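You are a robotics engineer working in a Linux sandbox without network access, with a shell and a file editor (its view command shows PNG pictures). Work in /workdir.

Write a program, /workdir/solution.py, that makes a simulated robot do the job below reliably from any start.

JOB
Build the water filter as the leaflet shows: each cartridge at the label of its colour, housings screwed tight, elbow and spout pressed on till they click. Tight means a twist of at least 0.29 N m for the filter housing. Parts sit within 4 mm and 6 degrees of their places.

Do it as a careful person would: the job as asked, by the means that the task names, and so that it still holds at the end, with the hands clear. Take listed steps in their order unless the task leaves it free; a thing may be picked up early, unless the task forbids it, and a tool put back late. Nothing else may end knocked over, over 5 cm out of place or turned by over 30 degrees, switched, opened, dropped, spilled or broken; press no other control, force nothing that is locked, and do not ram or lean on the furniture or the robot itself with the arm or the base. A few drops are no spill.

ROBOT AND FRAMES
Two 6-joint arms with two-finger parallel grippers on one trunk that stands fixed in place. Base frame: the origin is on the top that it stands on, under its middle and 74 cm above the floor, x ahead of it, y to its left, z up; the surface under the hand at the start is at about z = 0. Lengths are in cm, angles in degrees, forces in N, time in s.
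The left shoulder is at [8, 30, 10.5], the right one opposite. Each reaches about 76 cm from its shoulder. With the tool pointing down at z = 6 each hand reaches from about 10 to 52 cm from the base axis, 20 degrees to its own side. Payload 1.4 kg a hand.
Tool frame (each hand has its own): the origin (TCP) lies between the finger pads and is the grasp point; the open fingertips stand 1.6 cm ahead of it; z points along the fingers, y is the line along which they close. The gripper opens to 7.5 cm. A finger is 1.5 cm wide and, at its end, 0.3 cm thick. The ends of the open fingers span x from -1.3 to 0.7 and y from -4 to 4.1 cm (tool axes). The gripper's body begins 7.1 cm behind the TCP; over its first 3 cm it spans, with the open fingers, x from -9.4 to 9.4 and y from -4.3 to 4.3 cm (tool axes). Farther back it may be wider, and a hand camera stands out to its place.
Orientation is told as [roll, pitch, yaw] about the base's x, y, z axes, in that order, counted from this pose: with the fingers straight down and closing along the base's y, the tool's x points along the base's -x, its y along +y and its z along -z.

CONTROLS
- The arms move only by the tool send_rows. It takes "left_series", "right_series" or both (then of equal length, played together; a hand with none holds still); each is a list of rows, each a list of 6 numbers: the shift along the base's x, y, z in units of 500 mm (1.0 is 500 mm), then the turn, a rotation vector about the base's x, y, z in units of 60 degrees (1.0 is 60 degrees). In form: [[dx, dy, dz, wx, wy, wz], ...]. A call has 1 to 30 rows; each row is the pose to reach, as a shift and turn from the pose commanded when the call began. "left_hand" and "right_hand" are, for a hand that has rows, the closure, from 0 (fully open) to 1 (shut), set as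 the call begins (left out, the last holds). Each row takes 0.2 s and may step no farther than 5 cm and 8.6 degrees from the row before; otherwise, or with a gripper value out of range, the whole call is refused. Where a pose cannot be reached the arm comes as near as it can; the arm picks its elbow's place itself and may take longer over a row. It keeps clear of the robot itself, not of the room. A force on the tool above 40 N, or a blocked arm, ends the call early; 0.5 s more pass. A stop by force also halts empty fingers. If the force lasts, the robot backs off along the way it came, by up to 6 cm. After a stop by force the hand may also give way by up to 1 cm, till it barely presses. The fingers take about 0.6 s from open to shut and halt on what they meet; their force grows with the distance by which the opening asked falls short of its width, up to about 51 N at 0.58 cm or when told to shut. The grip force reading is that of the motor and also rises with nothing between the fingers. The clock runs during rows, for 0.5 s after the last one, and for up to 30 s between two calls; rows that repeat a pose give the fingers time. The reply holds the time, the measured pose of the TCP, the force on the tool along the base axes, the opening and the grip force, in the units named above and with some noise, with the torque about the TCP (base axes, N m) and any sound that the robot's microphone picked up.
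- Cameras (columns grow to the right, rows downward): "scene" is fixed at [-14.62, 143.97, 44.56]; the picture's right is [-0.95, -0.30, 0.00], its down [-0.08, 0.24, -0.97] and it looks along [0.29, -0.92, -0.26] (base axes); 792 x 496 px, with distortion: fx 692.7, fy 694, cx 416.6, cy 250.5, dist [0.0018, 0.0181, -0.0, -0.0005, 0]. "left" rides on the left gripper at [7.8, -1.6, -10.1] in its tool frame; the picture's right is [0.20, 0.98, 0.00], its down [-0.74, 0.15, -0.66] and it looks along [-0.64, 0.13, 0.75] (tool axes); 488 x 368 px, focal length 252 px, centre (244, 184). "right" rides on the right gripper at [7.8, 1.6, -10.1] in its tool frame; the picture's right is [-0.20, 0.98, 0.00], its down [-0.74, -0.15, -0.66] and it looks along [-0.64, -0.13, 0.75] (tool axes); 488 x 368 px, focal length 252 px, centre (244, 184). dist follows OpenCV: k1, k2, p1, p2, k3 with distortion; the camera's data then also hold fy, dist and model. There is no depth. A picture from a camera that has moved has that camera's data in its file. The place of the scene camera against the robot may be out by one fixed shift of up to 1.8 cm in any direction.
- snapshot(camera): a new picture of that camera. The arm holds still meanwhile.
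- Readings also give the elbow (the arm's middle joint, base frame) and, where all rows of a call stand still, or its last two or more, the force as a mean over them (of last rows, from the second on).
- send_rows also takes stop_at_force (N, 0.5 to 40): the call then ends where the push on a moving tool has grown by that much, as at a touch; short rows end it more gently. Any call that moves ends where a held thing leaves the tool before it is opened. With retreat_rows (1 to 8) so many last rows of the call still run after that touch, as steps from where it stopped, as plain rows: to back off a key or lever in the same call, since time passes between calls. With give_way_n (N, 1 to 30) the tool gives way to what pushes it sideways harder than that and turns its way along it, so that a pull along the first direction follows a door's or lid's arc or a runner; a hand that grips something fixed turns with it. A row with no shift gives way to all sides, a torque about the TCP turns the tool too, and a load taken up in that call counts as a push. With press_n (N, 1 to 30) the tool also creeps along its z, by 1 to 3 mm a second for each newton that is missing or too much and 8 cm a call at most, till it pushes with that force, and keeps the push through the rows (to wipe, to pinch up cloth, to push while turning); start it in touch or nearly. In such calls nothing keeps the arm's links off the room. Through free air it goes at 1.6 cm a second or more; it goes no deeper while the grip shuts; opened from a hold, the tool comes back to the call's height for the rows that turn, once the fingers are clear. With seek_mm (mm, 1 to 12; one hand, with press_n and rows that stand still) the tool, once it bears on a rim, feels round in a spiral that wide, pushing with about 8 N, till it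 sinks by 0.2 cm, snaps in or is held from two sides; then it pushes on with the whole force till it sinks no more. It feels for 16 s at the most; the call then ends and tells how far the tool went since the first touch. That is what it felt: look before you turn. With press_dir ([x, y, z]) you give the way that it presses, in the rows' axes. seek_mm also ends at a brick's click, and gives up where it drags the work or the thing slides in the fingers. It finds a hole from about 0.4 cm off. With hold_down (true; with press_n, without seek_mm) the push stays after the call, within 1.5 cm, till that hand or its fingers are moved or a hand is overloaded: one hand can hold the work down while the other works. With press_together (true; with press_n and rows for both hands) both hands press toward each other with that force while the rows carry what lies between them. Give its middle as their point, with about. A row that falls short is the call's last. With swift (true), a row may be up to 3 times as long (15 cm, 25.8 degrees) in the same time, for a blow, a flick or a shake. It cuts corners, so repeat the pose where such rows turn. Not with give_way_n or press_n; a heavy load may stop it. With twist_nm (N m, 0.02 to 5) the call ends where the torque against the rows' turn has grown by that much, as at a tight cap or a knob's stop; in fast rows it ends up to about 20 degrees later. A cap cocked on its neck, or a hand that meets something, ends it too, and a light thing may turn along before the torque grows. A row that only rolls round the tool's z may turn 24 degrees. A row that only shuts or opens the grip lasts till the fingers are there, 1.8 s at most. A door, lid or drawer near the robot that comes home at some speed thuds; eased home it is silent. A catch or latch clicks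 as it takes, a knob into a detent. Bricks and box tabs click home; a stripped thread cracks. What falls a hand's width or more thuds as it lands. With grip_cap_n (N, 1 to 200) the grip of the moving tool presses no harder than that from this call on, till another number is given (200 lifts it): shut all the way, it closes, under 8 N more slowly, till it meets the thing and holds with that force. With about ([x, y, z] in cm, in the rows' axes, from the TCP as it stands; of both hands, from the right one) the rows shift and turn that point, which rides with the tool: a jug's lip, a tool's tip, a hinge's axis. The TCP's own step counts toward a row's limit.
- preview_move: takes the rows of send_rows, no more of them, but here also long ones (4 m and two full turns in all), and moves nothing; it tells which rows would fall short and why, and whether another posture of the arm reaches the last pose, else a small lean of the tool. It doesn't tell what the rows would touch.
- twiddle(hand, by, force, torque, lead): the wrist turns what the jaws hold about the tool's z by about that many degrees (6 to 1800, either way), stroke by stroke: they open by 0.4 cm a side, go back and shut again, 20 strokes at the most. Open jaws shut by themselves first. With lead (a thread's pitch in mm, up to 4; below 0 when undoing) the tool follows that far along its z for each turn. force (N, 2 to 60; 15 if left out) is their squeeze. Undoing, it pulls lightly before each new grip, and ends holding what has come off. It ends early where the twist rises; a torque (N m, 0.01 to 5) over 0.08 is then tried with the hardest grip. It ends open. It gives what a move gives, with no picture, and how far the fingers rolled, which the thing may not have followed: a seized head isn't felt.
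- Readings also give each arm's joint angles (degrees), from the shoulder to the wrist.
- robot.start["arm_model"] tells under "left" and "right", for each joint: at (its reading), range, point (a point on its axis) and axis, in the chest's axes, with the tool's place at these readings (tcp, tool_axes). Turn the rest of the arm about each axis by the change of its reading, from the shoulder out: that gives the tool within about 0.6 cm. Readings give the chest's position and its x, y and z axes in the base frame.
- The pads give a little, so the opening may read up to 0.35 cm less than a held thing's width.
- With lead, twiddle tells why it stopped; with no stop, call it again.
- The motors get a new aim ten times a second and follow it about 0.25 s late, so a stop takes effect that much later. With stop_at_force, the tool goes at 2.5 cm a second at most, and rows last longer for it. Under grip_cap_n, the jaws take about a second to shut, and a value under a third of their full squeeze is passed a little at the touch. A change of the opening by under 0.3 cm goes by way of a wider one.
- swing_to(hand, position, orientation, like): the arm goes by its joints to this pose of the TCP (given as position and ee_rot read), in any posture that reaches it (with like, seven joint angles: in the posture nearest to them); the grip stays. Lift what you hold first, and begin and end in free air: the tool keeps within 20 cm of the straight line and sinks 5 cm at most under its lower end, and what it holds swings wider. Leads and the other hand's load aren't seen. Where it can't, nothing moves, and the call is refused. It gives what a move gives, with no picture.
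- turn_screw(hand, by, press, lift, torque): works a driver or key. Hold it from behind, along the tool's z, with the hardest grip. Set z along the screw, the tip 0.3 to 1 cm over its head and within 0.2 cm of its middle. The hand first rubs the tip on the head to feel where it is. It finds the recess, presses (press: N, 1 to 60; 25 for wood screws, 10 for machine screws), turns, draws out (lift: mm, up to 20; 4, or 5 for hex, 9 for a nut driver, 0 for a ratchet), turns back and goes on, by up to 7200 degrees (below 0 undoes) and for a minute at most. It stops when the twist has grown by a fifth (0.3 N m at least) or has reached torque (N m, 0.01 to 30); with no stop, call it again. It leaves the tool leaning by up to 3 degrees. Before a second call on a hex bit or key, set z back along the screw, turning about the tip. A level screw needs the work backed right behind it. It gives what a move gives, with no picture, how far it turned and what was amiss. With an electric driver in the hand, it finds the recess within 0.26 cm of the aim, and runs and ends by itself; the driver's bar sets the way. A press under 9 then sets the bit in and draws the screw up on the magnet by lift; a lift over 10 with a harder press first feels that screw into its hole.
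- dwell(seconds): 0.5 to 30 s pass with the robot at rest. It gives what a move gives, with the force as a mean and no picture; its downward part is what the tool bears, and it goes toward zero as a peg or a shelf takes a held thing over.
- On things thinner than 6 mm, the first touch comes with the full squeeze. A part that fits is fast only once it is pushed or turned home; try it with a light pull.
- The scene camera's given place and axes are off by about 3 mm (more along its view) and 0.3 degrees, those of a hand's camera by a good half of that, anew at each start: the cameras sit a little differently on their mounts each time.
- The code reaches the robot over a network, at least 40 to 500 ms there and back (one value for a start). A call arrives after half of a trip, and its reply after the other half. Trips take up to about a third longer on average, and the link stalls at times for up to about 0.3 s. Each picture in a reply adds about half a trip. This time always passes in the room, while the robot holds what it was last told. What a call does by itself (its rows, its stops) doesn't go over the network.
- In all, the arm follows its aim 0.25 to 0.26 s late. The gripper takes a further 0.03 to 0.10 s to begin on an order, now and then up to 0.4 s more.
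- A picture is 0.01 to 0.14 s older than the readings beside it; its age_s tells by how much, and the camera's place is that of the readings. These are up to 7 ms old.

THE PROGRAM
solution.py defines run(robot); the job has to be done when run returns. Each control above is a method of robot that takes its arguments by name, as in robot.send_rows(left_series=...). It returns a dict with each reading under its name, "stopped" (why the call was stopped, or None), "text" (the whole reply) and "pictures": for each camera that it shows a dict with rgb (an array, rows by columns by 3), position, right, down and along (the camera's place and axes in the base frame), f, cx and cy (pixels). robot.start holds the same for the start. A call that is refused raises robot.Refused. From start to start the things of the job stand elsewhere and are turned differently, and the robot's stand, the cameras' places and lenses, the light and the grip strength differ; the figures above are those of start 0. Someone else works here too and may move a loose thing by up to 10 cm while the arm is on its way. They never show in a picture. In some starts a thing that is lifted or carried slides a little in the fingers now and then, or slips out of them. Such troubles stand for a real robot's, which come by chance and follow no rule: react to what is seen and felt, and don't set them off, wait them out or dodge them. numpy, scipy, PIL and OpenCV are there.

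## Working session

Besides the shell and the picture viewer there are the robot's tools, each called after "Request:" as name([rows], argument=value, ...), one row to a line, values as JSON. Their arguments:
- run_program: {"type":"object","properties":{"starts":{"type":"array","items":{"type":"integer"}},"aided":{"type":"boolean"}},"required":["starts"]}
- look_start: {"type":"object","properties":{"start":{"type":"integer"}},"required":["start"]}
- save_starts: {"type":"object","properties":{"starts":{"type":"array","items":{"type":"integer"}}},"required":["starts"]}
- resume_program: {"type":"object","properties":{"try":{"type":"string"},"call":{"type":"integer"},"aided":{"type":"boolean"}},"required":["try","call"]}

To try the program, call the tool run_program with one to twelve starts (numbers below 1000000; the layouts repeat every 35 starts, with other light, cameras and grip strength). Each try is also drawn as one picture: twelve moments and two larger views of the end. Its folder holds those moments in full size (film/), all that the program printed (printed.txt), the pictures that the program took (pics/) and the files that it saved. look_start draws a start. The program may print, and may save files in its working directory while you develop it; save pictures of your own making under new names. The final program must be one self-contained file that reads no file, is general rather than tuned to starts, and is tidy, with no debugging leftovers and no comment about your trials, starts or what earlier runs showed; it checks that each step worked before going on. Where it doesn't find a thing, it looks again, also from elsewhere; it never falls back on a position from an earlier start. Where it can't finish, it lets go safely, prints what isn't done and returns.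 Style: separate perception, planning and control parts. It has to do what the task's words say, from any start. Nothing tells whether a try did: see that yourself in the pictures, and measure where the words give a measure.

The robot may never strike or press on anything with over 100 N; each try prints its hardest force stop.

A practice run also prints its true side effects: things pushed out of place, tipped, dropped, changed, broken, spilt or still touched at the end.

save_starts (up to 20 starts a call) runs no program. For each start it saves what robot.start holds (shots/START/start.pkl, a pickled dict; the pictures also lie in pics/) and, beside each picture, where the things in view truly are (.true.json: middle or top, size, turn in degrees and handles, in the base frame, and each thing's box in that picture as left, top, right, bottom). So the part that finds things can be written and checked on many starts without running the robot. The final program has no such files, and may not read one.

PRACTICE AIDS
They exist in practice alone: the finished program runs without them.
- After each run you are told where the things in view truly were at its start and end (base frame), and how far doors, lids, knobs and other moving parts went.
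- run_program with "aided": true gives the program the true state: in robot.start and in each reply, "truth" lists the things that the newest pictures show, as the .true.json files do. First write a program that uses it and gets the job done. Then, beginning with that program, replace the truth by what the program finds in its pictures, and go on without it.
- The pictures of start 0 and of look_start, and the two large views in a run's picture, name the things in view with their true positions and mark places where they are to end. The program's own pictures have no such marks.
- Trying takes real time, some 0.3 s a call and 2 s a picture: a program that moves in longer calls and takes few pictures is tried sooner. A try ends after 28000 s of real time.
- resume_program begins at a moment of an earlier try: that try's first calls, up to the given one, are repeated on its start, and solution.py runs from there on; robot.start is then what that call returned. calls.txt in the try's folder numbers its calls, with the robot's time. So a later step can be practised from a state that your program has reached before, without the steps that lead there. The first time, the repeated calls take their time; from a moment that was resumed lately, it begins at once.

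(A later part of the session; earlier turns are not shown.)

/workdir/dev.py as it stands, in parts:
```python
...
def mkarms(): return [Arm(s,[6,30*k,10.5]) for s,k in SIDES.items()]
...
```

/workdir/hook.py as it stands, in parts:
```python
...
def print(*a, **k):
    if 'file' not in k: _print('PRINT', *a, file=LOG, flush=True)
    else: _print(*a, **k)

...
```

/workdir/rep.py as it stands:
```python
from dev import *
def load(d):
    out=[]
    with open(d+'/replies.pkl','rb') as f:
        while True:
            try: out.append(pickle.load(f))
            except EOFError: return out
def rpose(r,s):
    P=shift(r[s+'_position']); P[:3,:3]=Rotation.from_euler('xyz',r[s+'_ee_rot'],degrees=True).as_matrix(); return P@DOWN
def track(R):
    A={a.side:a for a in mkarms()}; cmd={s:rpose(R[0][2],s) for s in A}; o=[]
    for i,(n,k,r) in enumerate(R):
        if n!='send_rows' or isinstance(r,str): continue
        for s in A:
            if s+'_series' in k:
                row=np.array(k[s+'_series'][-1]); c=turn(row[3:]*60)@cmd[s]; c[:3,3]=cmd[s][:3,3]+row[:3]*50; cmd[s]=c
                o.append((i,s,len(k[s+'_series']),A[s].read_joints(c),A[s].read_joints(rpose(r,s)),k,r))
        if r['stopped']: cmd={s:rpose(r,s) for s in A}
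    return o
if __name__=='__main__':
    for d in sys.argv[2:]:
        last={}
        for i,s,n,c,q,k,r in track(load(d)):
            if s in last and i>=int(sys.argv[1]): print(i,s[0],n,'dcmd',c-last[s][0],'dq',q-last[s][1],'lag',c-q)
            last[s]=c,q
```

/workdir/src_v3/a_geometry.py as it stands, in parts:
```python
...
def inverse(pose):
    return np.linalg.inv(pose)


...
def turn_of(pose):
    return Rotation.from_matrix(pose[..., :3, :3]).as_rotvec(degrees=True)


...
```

View /workdir/v/a.png

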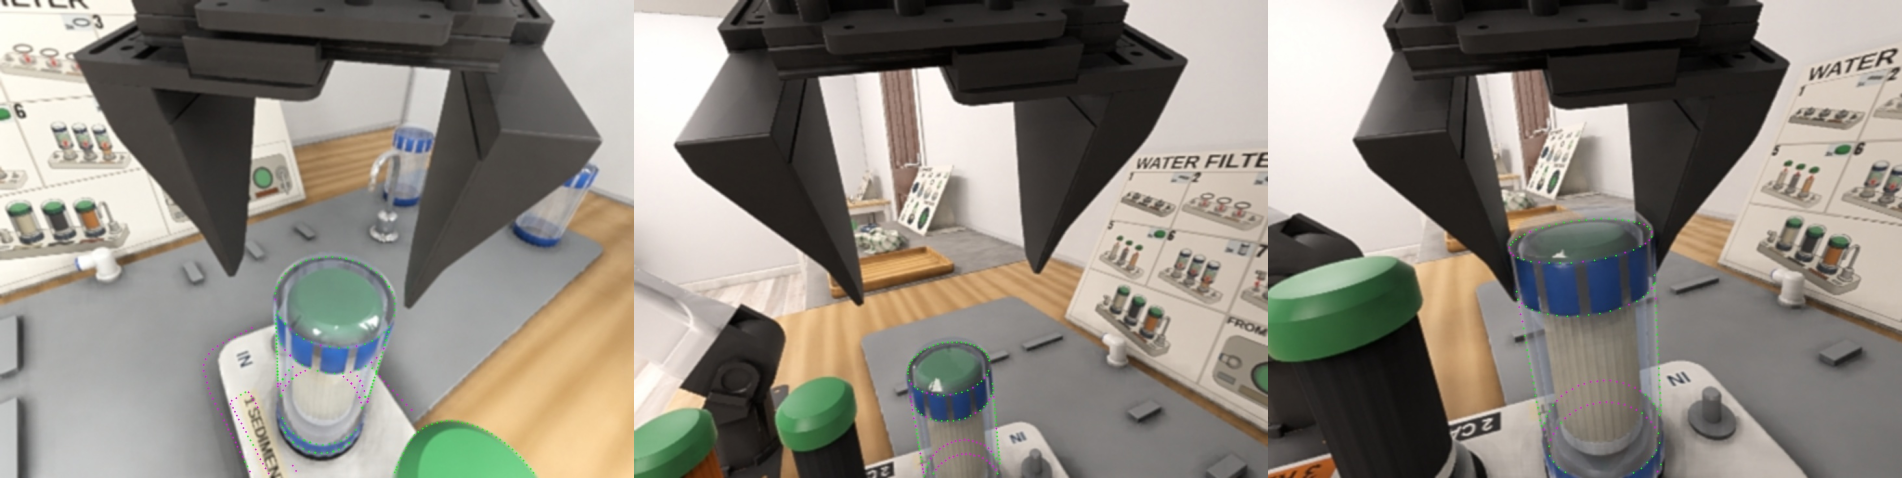

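```bash
cd /workdir && cat > q.py <<'EOF'
from rep import *
import glob
for d in sorted(glob.glob('runs/019_start*')):
    R=load(d); o=[]; mode=0; A={a.side:a for a in mkarms()}; prev=None
    for i,(n,k,r) in enumerate(R):
        if n!='send_rows' or isinstance(r,str): continue
        s='left' if 'left_series' in k else 'right'; P=rpose(r,s)
        if 'twist_nm' in k:
            mode=1
            if r['stopped']: o.append(f"| {r[s+'_ft_torque'][2]:.2f}:")
            else: o.append(f"{r[s+'_ft_torque'][2]*100:.0f}"); mode=0
        elif mode and s+'_hand' not in k:
            o.append(f"{r[s+'_ft_torque'][2]:.2f}({-turn_of(P@inverse(prev))[2]:.1f})")
        elif mode: mode=0; o.append(f"rel({-turn_of(P@inverse(prev))[2]:.1f})\n")
        prev=P
    print(d); print(' '+' '.join(o),end='')
EOF
python q.py
```

```text
runs/019_start1
 1 6 9 11 8 8 6 13 | -0.12: 0.13(0.2) 0.38(0.3) 0.60(0.8) 0.72(1.2) rel(-1.2)
 12 8 10 10 7 4 13 6 | -0.16: 0.14(0.1) 0.39(0.2) 0.62(1.0) rel(-0.5)
 10 5 14 4 5 10 -3 9 9 6 | -0.15: 0.17(0.2) 0.39(0.2) 0.61(1.5) 0.87(1.5) rel(-0.2)
runs/019_start10
 8 11 9 8 10 9 10 8 | -0.05: 0.09(0.2) 0.36(0.4) 0.34(2.3) 0.39(2.0) 0.52(1.1) 0.61(1.5) 0.57(2.0) rel(-0.9)
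 | -0.13: 0.16(0.2) 0.47(0.2) 0.78(0.4) rel(-0.6)
runs/019_start11
 10 10 12 12 10 10 6 9 11 | -0.15: 0.13(0.3) 0.40(0.2) 0.66(0.4) rel(-1.3)
 12 6 8 8 6 7 11 13 9 | -0.12: 0.03(0.1) 0.39(0.3) 0.58(1.4) 0.64(1.1) rel(-0.4)
 6 3 7 7 8 7 10 7 4 | -0.20: 0.17(0.6) 0.32(1.6) 0.74(1.4) rel(-1.8)
runs/019_start13
 16 8 11 10 10 4 12 11 | -0.14: 0.14(0.2) 0.37(0.3) 0.58(0.9) 0.62(1.2) rel(-0.9)
 8 3 8 10 9 11 7 5 | -0.15: 0.09(0.1) 0.35(0.4) 0.61(0.8) 0.72(1.1) rel(-0.5)
 1 5 1 4 8 4 7 0 | -0.14: 0.09(0.2) 0.36(0.3) 0.54(1.0) 0.70(1.3) rel(-1.0)
runs/019_start15
 6 6 10 8 9 0 6 6 | -0.11: 0.17(0.3) 0.36(0.2) 0.57(0.8) 0.75(1.3) rel(-0.6)
 8 7 9 12 6 10 11 8 | -0.10: 0.13(0.3) 0.46(0.2) 0.57(0.9) 0.72(1.2) rel(-0.2)
 6 7 6 5 7 8 10 6 | -0.09: 0.08(0.2) 0.42(0.2) 0.59(0.9) 0.71(1.2) rel(-0.5)
runs/019_start16
 5 5 10 8 12 7 12 6 13 | -0.16: 0.21(0.1) 0.60(1.2) 0.80(1.3) rel(-0.7)
 11 15 14 12 12 7 6 11 8 8 | -0.19: 0.15(0.1) 0.40(0.1) 0.52(1.3) 0.71(1.6) rel(-0.7)
 6 10 17 12 9 10 10 13 | -0.10: 0.16(0.2) 0.44(0.2) 0.58(0.9) 0.72(1.3) rel(-0.5)
runs/019_start2
 6 8 7 12 11 12 9 8 9 | -0.13: 0.10(0.2) 0.45(0.4) 0.68(1.2) rel(-1.1)
 8 7 8 9 8 8 10 10 11 | -0.08: 0.13(0.3) 0.38(0.3) 0.58(0.8) 0.79(1.1) rel(0.1)
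 0 3 3 0 4 5 7 -1 5 4 7 | -0.23: 0.26(0.2) 0.39(0.7) 0.41(2.0) 0.50(2.1) 0.68(1.0) rel(-0.0)
runs/019_start20
 12 -3 9 8 4 11 7 8 | -0.11: 0.12(0.3) 0.43(0.2) 0.59(0.7) 0.70(1.3) rel(-1.1)
 13 10 11 10 9 2 9 12 | -0.13: 0.15(0.2) 0.34(0.2) 0.58(0.8) 0.74(1.2) rel(-0.4)
 13 6 6 8 9 8 12 6 | -0.09: 0.14(0.2) 0.45(0.4) 0.55(0.8) 0.73(1.2) rel(-0.1)
runs/019_start21
 12 9 7 9 5 11 9 7 | -0.16: 0.10(0.2) 0.40(0.3) 0.57(1.0) 0.64(1.2) rel(-0.9)
 15 10 14 10 12 11 10 10 | -0.02: 0.13(0.2) 0.40(0.3) 0.55(0.9) 0.70(1.3) rel(-0.6)
 8 12 7 13 13 11 7 4 7 | -0.01: 0.19(0.2) 0.49(0.4) 0.65(1.1) rel(-0.5)
runs/019_start24
 14 10 8 10 10 8 3 8 | -0.11: 0.05(0.2) 0.40(0.2) 0.61(1.1) 0.77(1.2) rel(-1.9)
 10 17 8 11 11 14 9 4 30 | 0.14: 0.44(0.8) 0.77(0.2) rel(0.5)
 11 5 7 11 -1 12 2 8 10 6 | -0.15: 0.09(0.2) 0.36(0.3) 0.58(1.2) 0.71(1.4) rel(-1.7)
runs/019_start5
 8 15 7 16 5 11 12 13 | -0.09: 0.17(0.2) 0.37(0.3) 0.56(1.0) 0.71(1.3) rel(-0.8)
 9 10 8 10 9 10 4 11 | -0.08: 0.11(0.3) 0.40(0.2) 0.53(0.8) 0.73(1.2) rel(-0.3)
 11 6 8 9 5 11 1 8 9 | 0.00: 0.19(0.1) 0.40(0.3) 0.62(1.1) rel(-0.2)
runs/019_start7
 10 11 11 5 14 9 10 5 11 | -0.10: 0.09(0.1) 0.40(0.5) 0.51(1.0) 0.66(1.6) rel(-1.1)
 13 7 12 3 12 13 11 7 10 | -0.08: 0.09(0.3) 0.40(0.2) 0.61(1.0) 0.69(1.2) rel(-1.1)
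 8 11 13 12 7 10 9 12 | -0.12: 0.14(0.1) 0.37(0.3) 0.59(0.9) 0.72(1.1) rel(-0.1)
```

```bash
cd /workdir && ./ll 019_start11 268 412 | grep -v "rel before\|mem \|^#[0-9]*s$\|left_hand: 1.0\|hand: 0.96" | cut -c1-140
```

```text
 fit manifold sup 0.79 n 158 moved [-0.07 -0.01 0.03] turn 0.2 tilt 0.3 err [-0.11 0.09 -0.01] ttilt 0 [0.7,7.5]
#180 t239 l n4 [34.09,-12.99,8.09] F [-3.1,5.0,-2.0] w 5.64 3.7 
#181 t240 l n2 [34.1,-13.01,7.94] F [-2.2,3.2,0.7] w 5.64 4.5 
#182 t241 l n3 S15 [34.04,-12.97,7.2] F [0.0,1.7,1.3] w 5.64 4.4 
#183 t242 l n3 S15 [34.05,-12.97,6.75] F [0.8,-0.7,3.4] w 5.64 5.3 
#184s fit seal sup 0.24 n 23 moved [-0.19 0.15 0. ] turn 2.1 tilt 1.9 err [-0.38 0.32 -0.18] ttilt 21 [4.2,6.9]
#185 t243 l n3 S15 [34.03,-13.01,6.73] F [1.3,-2.4,4.4] w 5.64 4.7 
 SLIDE seal True [0.66 0.54 1.18]
#186 t244 l n3 {left_hand: 0.01} [34.05,-13.05,6.54] F [-1.4,2.3,-0.3] w 7.37 0.1 
#187 t246 l n5 [32.9,-10.73,10.46] F [2.8,-4.0,0.7] w 7.37 0.1 
#188s fit manifold sup 0.81 n 168 moved [0.13 0.06 0.03] turn 0.1 tilt 0.2 err [ 0.09 0.17 -0. ] ttilt 0 [0.7,7.5]
 fit seal sup 0.58 n 33 moved [ 0.05 -0.08 0.29] turn 0.8 tilt 0.6 err [-0.48 0.78 -0.97] ttilt 26 [3.8,6.9]
 SITS seal False [0.08 0.05 0.29 0.75 0.23 0. ]
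PRINT Trying again: the seal doesnt sit right.
=== ADVANCE seal 1 call 188 cpu 17
MOVE seal right tilt -0 cost 8.6 [ 33.62 -12.32 4.43] -> [ 33.57 -12.23 3.89] station 3
#189 t252 l n22 [28.59,30.15,56.41] F [0.0,-3.6,3.7] w 7.37 0.1 
#190 t257 r n20 {right_hand: 0.01} [34.14,-11.76,16.83] F [-0.2,-0.5,-0.4] w 7.37 0.1 
#191s fit seal sup 0.88 n 84 moved [ 0.42 -0.52 0.83] turn 25.7 tilt 25.5 err [ 0.02 0.18 -0.17] ttilt 26 [3.8,6.9]
#192 t260 r n13 [35.29,-14.67,10.36] F [-5.9,-0.5,-0.7] w 7.37 0.1 
#193s fit seal sup 0.87 n 84 moved [ 0.06 -0.23 0.11] turn 0.3 tilt 25.8 err [ 0.07 -0.05 -0.06] ttilt 26 [3.8,6.9]
#194 t262 r n5 [34.5,-13.58,7.16] F [4.2,-0.9,0.7] w 7.37 0.5 
#195 t263 r n3 [34.53,-13.51,7.1] F [5.4,0.1,3.5] w 7.37 0.0 
#196 t264 r n2 [34.49,-13.51,7.07] F [2.4,-2.1,4.6] w 7.37 0.1 
#197 t265 r n2 [34.51,-13.49,7.06] F [2.8,-1.6,5.6] w 7.37 0.1 
#198 t266 r n2 [34.51,-13.5,7.06] F [4.7,-2.1,5.4] w 7.37 0.1 
 SETTLE miss 0.34 tol 0.12
#199 t268 r n3 {grip_cap_n: 5,right_hand: 1.0} [34.38,-13.28,6.68] F [3.0,-0.3,1.0] w 4.99 0.0 
#200 t269 r n2 {right_hand: 1.0} [34.25,-13.0,6.74] F [-3.0,-0.4,1.5] w 3.83 15.3 
#201 t270 r n2 {right_hand: 1.0} [34.27,-13.02,6.75] F [1.3,0.4,1.6] w 3.83 5.2 
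#202 t271 r n4 [34.53,-13.03,7.43] F [-0.1,0.2,1.6] w 3.5 14.5 stopped in row 4 (right hand): the held thing left the tool; CM
PRINT Trying again: the right arm was stopped in row 4 (right hand): the held thing left the tool; CM.
#203 t273 r n3 [34.54,-13.15,8.33] F [4.4,1.2,0.2] w 2.66 0.3 stopped in row 3 (right hand): the held thing left the tool; CM
PRINT Trying again: the right arm was stopped in row 3 (right hand): the held thing left the tool; CM.
#204 t274 r n2 [34.12,-12.83,8.88] F [2.8,0.1,-1.6] w 0.79 0.0 
PRINT Trying again: the seal isnt in the fingers.
#205 t275 r n3 {right_hand: 0.01} [34.29,-12.85,8.93] F [2.1,-0.5,1.4] w 7.39 0.1 
#206 t277 r n6 [36.89,-14.25,12.68] F [0.5,0.8,-0.6] w 7.39 0.0 
=== ADVANCE seal 1 call 206 cpu 18
MOVE seal left tilt 20 cost 2.5 [ 33.4 -10.64 5.36] -> [ 33.48 -12.31 3.86] station 3
#213 t296 r n19 [28.85,-30.09,56.32] F [0.9,-1.4,-0.1] w 0.46 0.0 
#214 t300 l n19 {left_hand: 0.01} [32.38,-2.31,15.29] F [2.1,-0.4,2.1] w 7.37 0.0 
#215s fit seal sup 0.86 n 82 moved [-0.3 -0.13 0.19] turn 0.7 tilt 22.1 err [-0.2 0.03 0.15] ttilt 22 [3.9,7.0]
#216 t303 l n8 [32.76,-7.47,9.82] F [1.1,-0.9,0.1] w 7.37 0.0 
#217s fit seal sup 0.79 n 76 moved [-0.04 0.04 -0.07] turn 0.6 tilt 22.2 err [-0.12 0.12 0.03] ttilt 22 [3.9,7.0]
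#218 t304 l n5 [33.11,-9.85,7.17] F [-2.6,3.6,-2.4] w 7.37 0.1 
#219 t306 l n3 [33.35,-10.36,6.87] F [-2.1,4.3,-1.0] w 7.37 0.1 
#220 t306 l n2 [33.31,-10.47,6.78] F [0.5,0.1,2.1] w 7.37 0.1 
#223 t310 l n4 [33.33,-10.45,7.61] F [-0.2,-0.3,-1.3] w 5.7 5.8 
#224s fit seal sup 0.87 n 84 moved [ 0.03 -0.03 -0.08] turn 3.1 tilt 24.7 err [-0.13 0.07 0.01] ttilt 25 [4.5,7.8]
#225 t316 l n25 [33.81,-12.58,8.73] F [-2.4,4.8,-1.8] w 5.7 6.2 
#226 t317 l n2 [33.86,-12.64,8.72] F [1.6,-3.0,1.2] w 5.7 5.8 
#227 t318 l n4 [33.7,-12.56,7.99] F [5.1,-7.3,0.9] w 5.7 6.5 
#228 t320 l n2 [33.74,-12.52,7.85] F [3.9,-4.7,1.0] w 5.7 6.3 
 SETTLE miss 0.30 tol 0.15
#229s fit seal sup 0.94 n 90 moved [ 0.02 -0.01 -0.02] turn 0.1 tilt 0.8 err [-0.09 0.1 -0.09] ttilt 0 [5.9,6.5]
 fit manifold sup 0.88 n 176 moved [-0.01 0.01 -0.05] turn 0.1 tilt 0.2 err [-0.01 0.1 -0.08] ttilt 0 [0.7,7.5]
#230s fit seal sup 0.94 n 90 moved [ 0. -0. -0.01] turn 0.0 tilt 0.7 err [-0.08 0.09 -0.08] ttilt 0 [5.9,6.5]
 fit manifold sup 0.87 n 176 moved [-0.01 0.01 -0.05] turn 0.1 tilt 0.2 err [-0.01 0.1 -0.08] ttilt 0 [0.7,7.5]
#231 t322 l n5 S15 [33.75,-12.59,7.21] F [3.5,-4.8,1.3] w 5.7 5.4 
#232 t323 l n4 S15 [33.7,-12.6,6.72] F [2.1,-2.9,2.1] w 5.65 6.1 
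#233s fit seal sup 0.36 n 35 moved [-0.18 0.21 -0.05] turn 1.6 tilt 1.3 err [-0.29 0.33 -0.15] ttilt 18 [4.0,6.3]
#234 t324 l n4 S15 [33.68,-12.59,6.69] F [2.9,-5.0,2.3] w 5.65 5.8 
 SLIDE seal True [0.08 0.01 0.92]
#235 t326 l n3 {left_hand: 0.01} [33.65,-12.55,6.59] F [2.5,-2.2,1.0] w 7.36 0.0 
#236 t328 l n5 [32.76,-11.37,11.23] F [1.1,0.4,0.3] w 7.36 0.1 
#237s fit manifold sup 0.92 n 171 moved [-0.03 -0.04 -0.08] turn 0.1 tilt 0.2 err [-0.03 0.04 -0.12] ttilt 0 [0.7,7.5]
 fit seal sup 0.50 n 28 moved [ 0.05 -0.05 0.34] turn 2.8 tilt 2.6 err [-0.1 0.1 -0.74] ttilt 17 [4.0,6.2]
PRINT Trying again: the seal doesnt sit right.
=== ADVANCE seal 1 call 237 cpu 21
#238 t333 l n20 [28.4,29.86,56.47] F [0.4,-2.4,0.9] w 7.36 0.1 
MOVE seal left tilt 20 cost 3.2 [26.47 17.82 1.79] -> [ 33.51 -12.31 3.86] station 3
#245 t350 r n18 [28.48,-30.1,56.7] F [0.9,2.0,-0.6] w 0.46 0.1 
#246 t356 l n27 {left_hand: 0.01} [26.63,21.16,13.97] F [1.2,0.8,1.4] w 7.36 0.0 
#247s fit seal sup 0.18 n 17 moved [ 0.11 0.46 -0.18] turn 0.0 tilt 32.9 err [-6.92 13.88 -2.6 ] ttilt 0 [3.9,4.4]
PRINT Trying again: the seal isnt where it was.
#248 t358 l n3 {left_hand: 0.01} [26.65,21.23,13.98] F [1.0,-0.1,1.2] w 7.36 0.1 
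#249 t360 l n6 [27.26,22.47,18.71] F [-2.4,-1.0,-2.3] w 7.36 0.1 
=== ADVANCE seal 1 call 249 cpu 24
#269 t415 l n26 [28.53,29.85,56.83] F [0.0,-1.8,-1.1] w 0.4 0.1 
PRINT Trying again: no way is found to mount the seal.
=== ADVANCE seal 1 call 278 cpu 37
MOVE seal left tilt 40 cost 3.3 [ 33.6 -12.4 5.08] -> [ 33.52 -12.31 3.87] station 3
#279 t443 r n26 [28.66,-30.18,56.47] F [1.6,1.0,1.0] w 0.46 0.1 
```

```bash
cd /workdir && cat > q.py <<'EOF'
from rep import *
import glob
np.set_printoptions(precision=2,suppress=True,linewidth=200)
D={}
for d in sorted(glob.glob('runs/019_start*')):
    T=track(load(d))
    for s in ('left','right'):
        t=[x for x in T if x[1]==s]
        rows=[]
        for a,b in zip(t,t[1:]):
            k=b[5]
            rows.append((b[0],b[2],'twist_nm' in k or 'stop_at_force' in k or bool(b[6]['stopped']),a[3],a[4],b[3],b[4]))
        D[d,s]=rows
        rows=[r for r in rows if not r[2] and r[1]<10]
        if len(rows)<60: continue
        dq=np.array([r[6]-r[4] for r in rows]); lag=np.array([r[5]-r[6] for r in rows])
        f=[];m=[];sd=[]
        for j in range(6):
            p,n=lag[dq[:,j]>.8,j],lag[dq[:,j]<-.8,j]
            if min(len(p),len(n))<3: f.append(np.nan);m.append(np.nan);sd.append(np.nan);continue
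            f.append((np.median(p)-np.median(n))/2); m.append((np.median(p)+np.median(n))/2); sd.append(1.48*np.median(np.abs(np.r_[p-np.median(p),n-np.median(n)])))
        print(d[9:],s[0],len(rows),np.array(f),np.array(m),np.array(sd))
pickle.dump(D,open('lag.pkl','wb'))
EOF
python q.py
```

```text
start1 l 267 [ 0.15  0.59  0.41  0.22  0.3  -0.02] [ 0.02 -0.03 -0.08 -0.1  -0.04  0.41] [0.17 0.32 0.3  0.28 0.2  0.65]
start1 r 76 [0.16 0.53 0.44 0.21  nan 0.25] [ 0.01 -0.12 -0.1  -0.09   nan -0.04] [0.24 0.28 0.31 0.29  nan 0.32]
start10 l 151 [ nan 0.62 0.44 0.29  nan 0.21] [  nan -0.02 -0.16  0.02   nan  0.15] [ nan 0.35 0.24 0.18  nan 0.47]
start11 l 287 [0.28 0.7  0.47 0.36 0.22 0.4 ] [ 0.08 -0.09  0.1  -0.18 -0.05  0.19] [0.21 0.25 0.5  0.5  0.19 0.44]
start11 r 160 [0.16 0.51 0.51 0.37 0.27 0.58] [-0.04 -0.07 -0.18 -0.12  0.06  0.3 ] [0.12 0.24 0.32 0.41 0.28 0.74]
start13 l 204 [0.19 0.41 0.38 0.24 0.37 0.21] [-0.03 -0.01 -0.02 -0.08  0.05 -0.09] [0.14 0.25 0.23 0.19 0.08 0.28]
start13 r 90 [0.25 0.49 0.38 0.22  nan 1.34] [-0.01 -0.07 -0.1  -0.06   nan  1.27] [0.23 0.39 0.27 0.17  nan 0.61]
start15 l 283 [0.21 0.49 0.37 0.29 0.32 0.5 ] [-0.14 -0.01  0.04 -0.19  0.17  0.29] [0.12 0.22 0.23 0.2  0.12 0.49]
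start16 l 160 [0.21 0.45 0.4  0.35 0.25 0.32] [-0.03  0.02 -0.13  0.03  0.01  0.13] [0.14 0.15 0.2  0.22 0.25 0.27]
start16 r 159 [0.19 0.57 0.48 0.37 0.21 1.46] [ 0.04 -0.25 -0.05 -0.01 -0.06  1.28] [0.04 0.27 0.36 0.31 0.24 1.2 ]
start2 l 292 [0.19 0.46 0.42 0.34 0.41 0.26] [-0.04 -0.01 -0.06 -0.07  0.03  0.25] [0.14 0.23 0.21 0.2  0.2  0.87]
start20 l 313 [0.14 0.48 0.38 0.27 0.31 0.22] [-0.09 -0.05 -0.09 -0.07  0.07  0.63] [0.19 0.24 0.26 0.25 0.24 0.72]
start21 l 307 [0.23 0.42 0.42 0.27 0.31 0.5 ] [ 0.   -0.1  -0.1  -0.02  0.03 -0.05] [0.18 0.23 0.28 0.22 0.17 0.3 ]
start24 l 240 [0.18 0.47 0.38 0.31 0.33 0.24] [ 0.03 -0.12 -0.05  0.09 -0.08 -0.23] [0.18 0.25 0.34 0.44 0.18 0.36]
start24 r 97 [0.2  0.52 0.01 0.11  nan 0.24] [ 0.03 -0.18  0.3  -0.39   nan  0.53] [0.1  0.26 0.34 0.58  nan 0.97]
start5 l 272 [0.23 0.38 0.42 0.24 0.29 0.41] [-0.07  0.08 -0.14 -0.07  0.14  0.23] [0.11 0.24 0.22 0.21 0.23 0.5 ]
start7 l 165 [0.25 0.5  0.46 0.33 0.29 0.19] [-0.06 -0.23  0.1  -0.15  0.15 -0.09] [0.1  0.34 0.28 0.25 0.14 0.23]
start7 r 175 [0.11 0.54 0.4  0.3  0.17 0.61] [ 0.16 -0.08 -0.11 -0.04 -0.17  0.63] [0.21 0.33 0.41 0.36 0.19 0.88]
```

```bash
cd /workdir && cat > q.py <<'EOF'
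from rep import *
np.set_printoptions(precision=2,suppress=True,linewidth=200)
D=pickle.load(open('lag.pkl','rb'))
rows=[r for v in D.values() for r in v if not r[2] and r[1]<12]
q=np.array([r[6] for r in rows]); dq=q-np.array([r[4] for r in rows]); lag=np.array([r[5] for r in rows])-q
p=np.radians(np.cumsum(q[:,1:4],1)-[0,14,0]); M=np.cumsum((np.sin(p)*[7.5,4.5,1.3])[:,::-1],1)[:,::-1]
for j in (1,2,3):
    m=M[:,j-1]; e=np.percentile(m,[0,15,35,55,75,90,100])
    for a,b in zip(e,e[1:]):
        k=(m>=a)&(m<=b); P,N=lag[k&(dq[:,j]>.8),j],lag[k&(dq[:,j]<-.8),j]
        print(j,f'{a:.1f}-{b:.1f}',len(P),len(N),f'fr {(np.median(P)-np.median(N))/2:.2f} mean {(np.median(P)+np.median(N))/2:.2f} sd {1.48*np.median(np.abs(P-np.median(P))):.2f}')
# by elbow angle
for j in (1,2,3):
  for a,b in ((27,45),(45,60),(60,80),(80,110),(110,170)):
        k=(q[:,2]>=a)&(q[:,2]<=b); P,N=lag[k&(dq[:,j]>.8),j],lag[k&(dq[:,j]<-.8),j]
        if min(len(P),len(N))>3: print(j,'el',a,b,len(P),len(N),f'fr {(np.median(P)-np.median(N))/2:.2f} mean {(np.median(P)+np.median(N))/2:.2f} sd {1.48*np.median(np.abs(P-np.median(P))):.2f}')
EOF
python q.py
```

```text
1 -1.3-3.1 86 113 fr 0.25 mean -0.06 sd 0.22
1 3.1-4.8 123 101 fr 0.43 mean -0.09 sd 0.22
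1 4.8-6.5 136 78 fr 0.53 mean -0.10 sd 0.20
1 6.5-8.1 114 97 fr 0.63 mean -0.10 sd 0.19
1 8.1-9.5 93 52 fr 0.68 mean -0.13 sd 0.30
1 9.5-11.7 66 31 fr 0.67 mean -0.11 sd 0.41
2 2.5-4.4 177 87 fr 0.39 mean -0.06 sd 0.20
2 4.4-4.5 180 137 fr 0.42 mean -0.06 sd 0.28
2 4.5-4.7 163 135 fr 0.40 mean -0.05 sd 0.29
2 4.7-4.8 266 137 fr 0.42 mean -0.05 sd 0.32
2 4.8-5.1 184 149 fr 0.43 mean -0.07 sd 0.32
2 5.1-5.6 93 101 fr 0.47 mean -0.09 sd 0.27
3 -0.8-0.0 95 176 fr 0.27 mean -0.03 sd 0.17
3 0.0-0.1 72 175 fr 0.22 mean -0.04 sd 0.22
3 0.1-0.3 123 242 fr 0.29 mean -0.04 sd 0.25
3 0.3-0.5 163 251 fr 0.28 mean -0.07 sd 0.34
3 0.5-0.8 125 236 fr 0.38 mean -0.13 sd 0.33
3 0.8-1.3 81 128 fr 0.37 mean -0.18 sd 0.35
1 el 27 45 11 15 fr 0.26 mean -0.10 sd 0.87
1 el 45 60 57 30 fr 0.69 mean -0.17 sd 0.33
1 el 60 80 114 71 fr 0.62 mean -0.11 sd 0.29
1 el 80 110 222 191 fr 0.54 mean -0.06 sd 0.23
1 el 110 170 211 165 fr 0.36 mean -0.03 sd 0.23
2 el 27 45 24 28 fr -0.11 mean -0.05 sd 0.80
2 el 45 60 76 77 fr 0.42 mean 0.03 sd 0.50
2 el 60 80 231 169 fr 0.35 mean -0.02 sd 0.36
2 el 80 110 409 294 fr 0.43 mean -0.09 sd 0.27
2 el 110 170 323 175 fr 0.44 mean -0.08 sd 0.20
3 el 27 45 19 21 fr 0.12 mean -0.23 sd 0.89
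3 el 45 60 49 97 fr 0.31 mean -0.12 sd 0.47
3 el 60 80 145 276 fr 0.27 mean -0.08 sd 0.33
3 el 80 110 250 445 fr 0.30 mean -0.05 sd 0.24
3 el 110 170 193 369 fr 0.30 mean -0.07 sd 0.25
```

```bash
cd /workdir && cp -r src src_v4 && wc -l src/*.py && cat build.py
```

```text
   199 src/a_geometry.py
   193 src/b_arm.py
    86 src/c2_atlas.py
   305 src/c_vision.py
   174 src/d_parts.py
   174 src/e_world.py
    72 src/f_detect.py
   256 src/g2_find.py
   147 src/g_track.py
   471 src/h_plan.py
   155 src/i_control.py
   365 src/j_task.py
  2597 total
import sys,re,glob
names=[f for f in sorted(glob.glob('src/*.py'),key=lambda f:f.replace('c_vision','c1').replace('g_track','g1'))]
mods=[f[4:-3] for f in names]
out=[]
for f in names+sys.argv[1:]:
    s=open(f).read()
    s=''.join(l for l in s.splitlines(True) if not any(l.startswith(f'from {m} import') for m in mods))
    out.append(s.strip('\n'))
open('solution.py','w').write('\n\n\n'.join(out)+'\n')
compile(open('solution.py').read(),'solution.py','exec')
```

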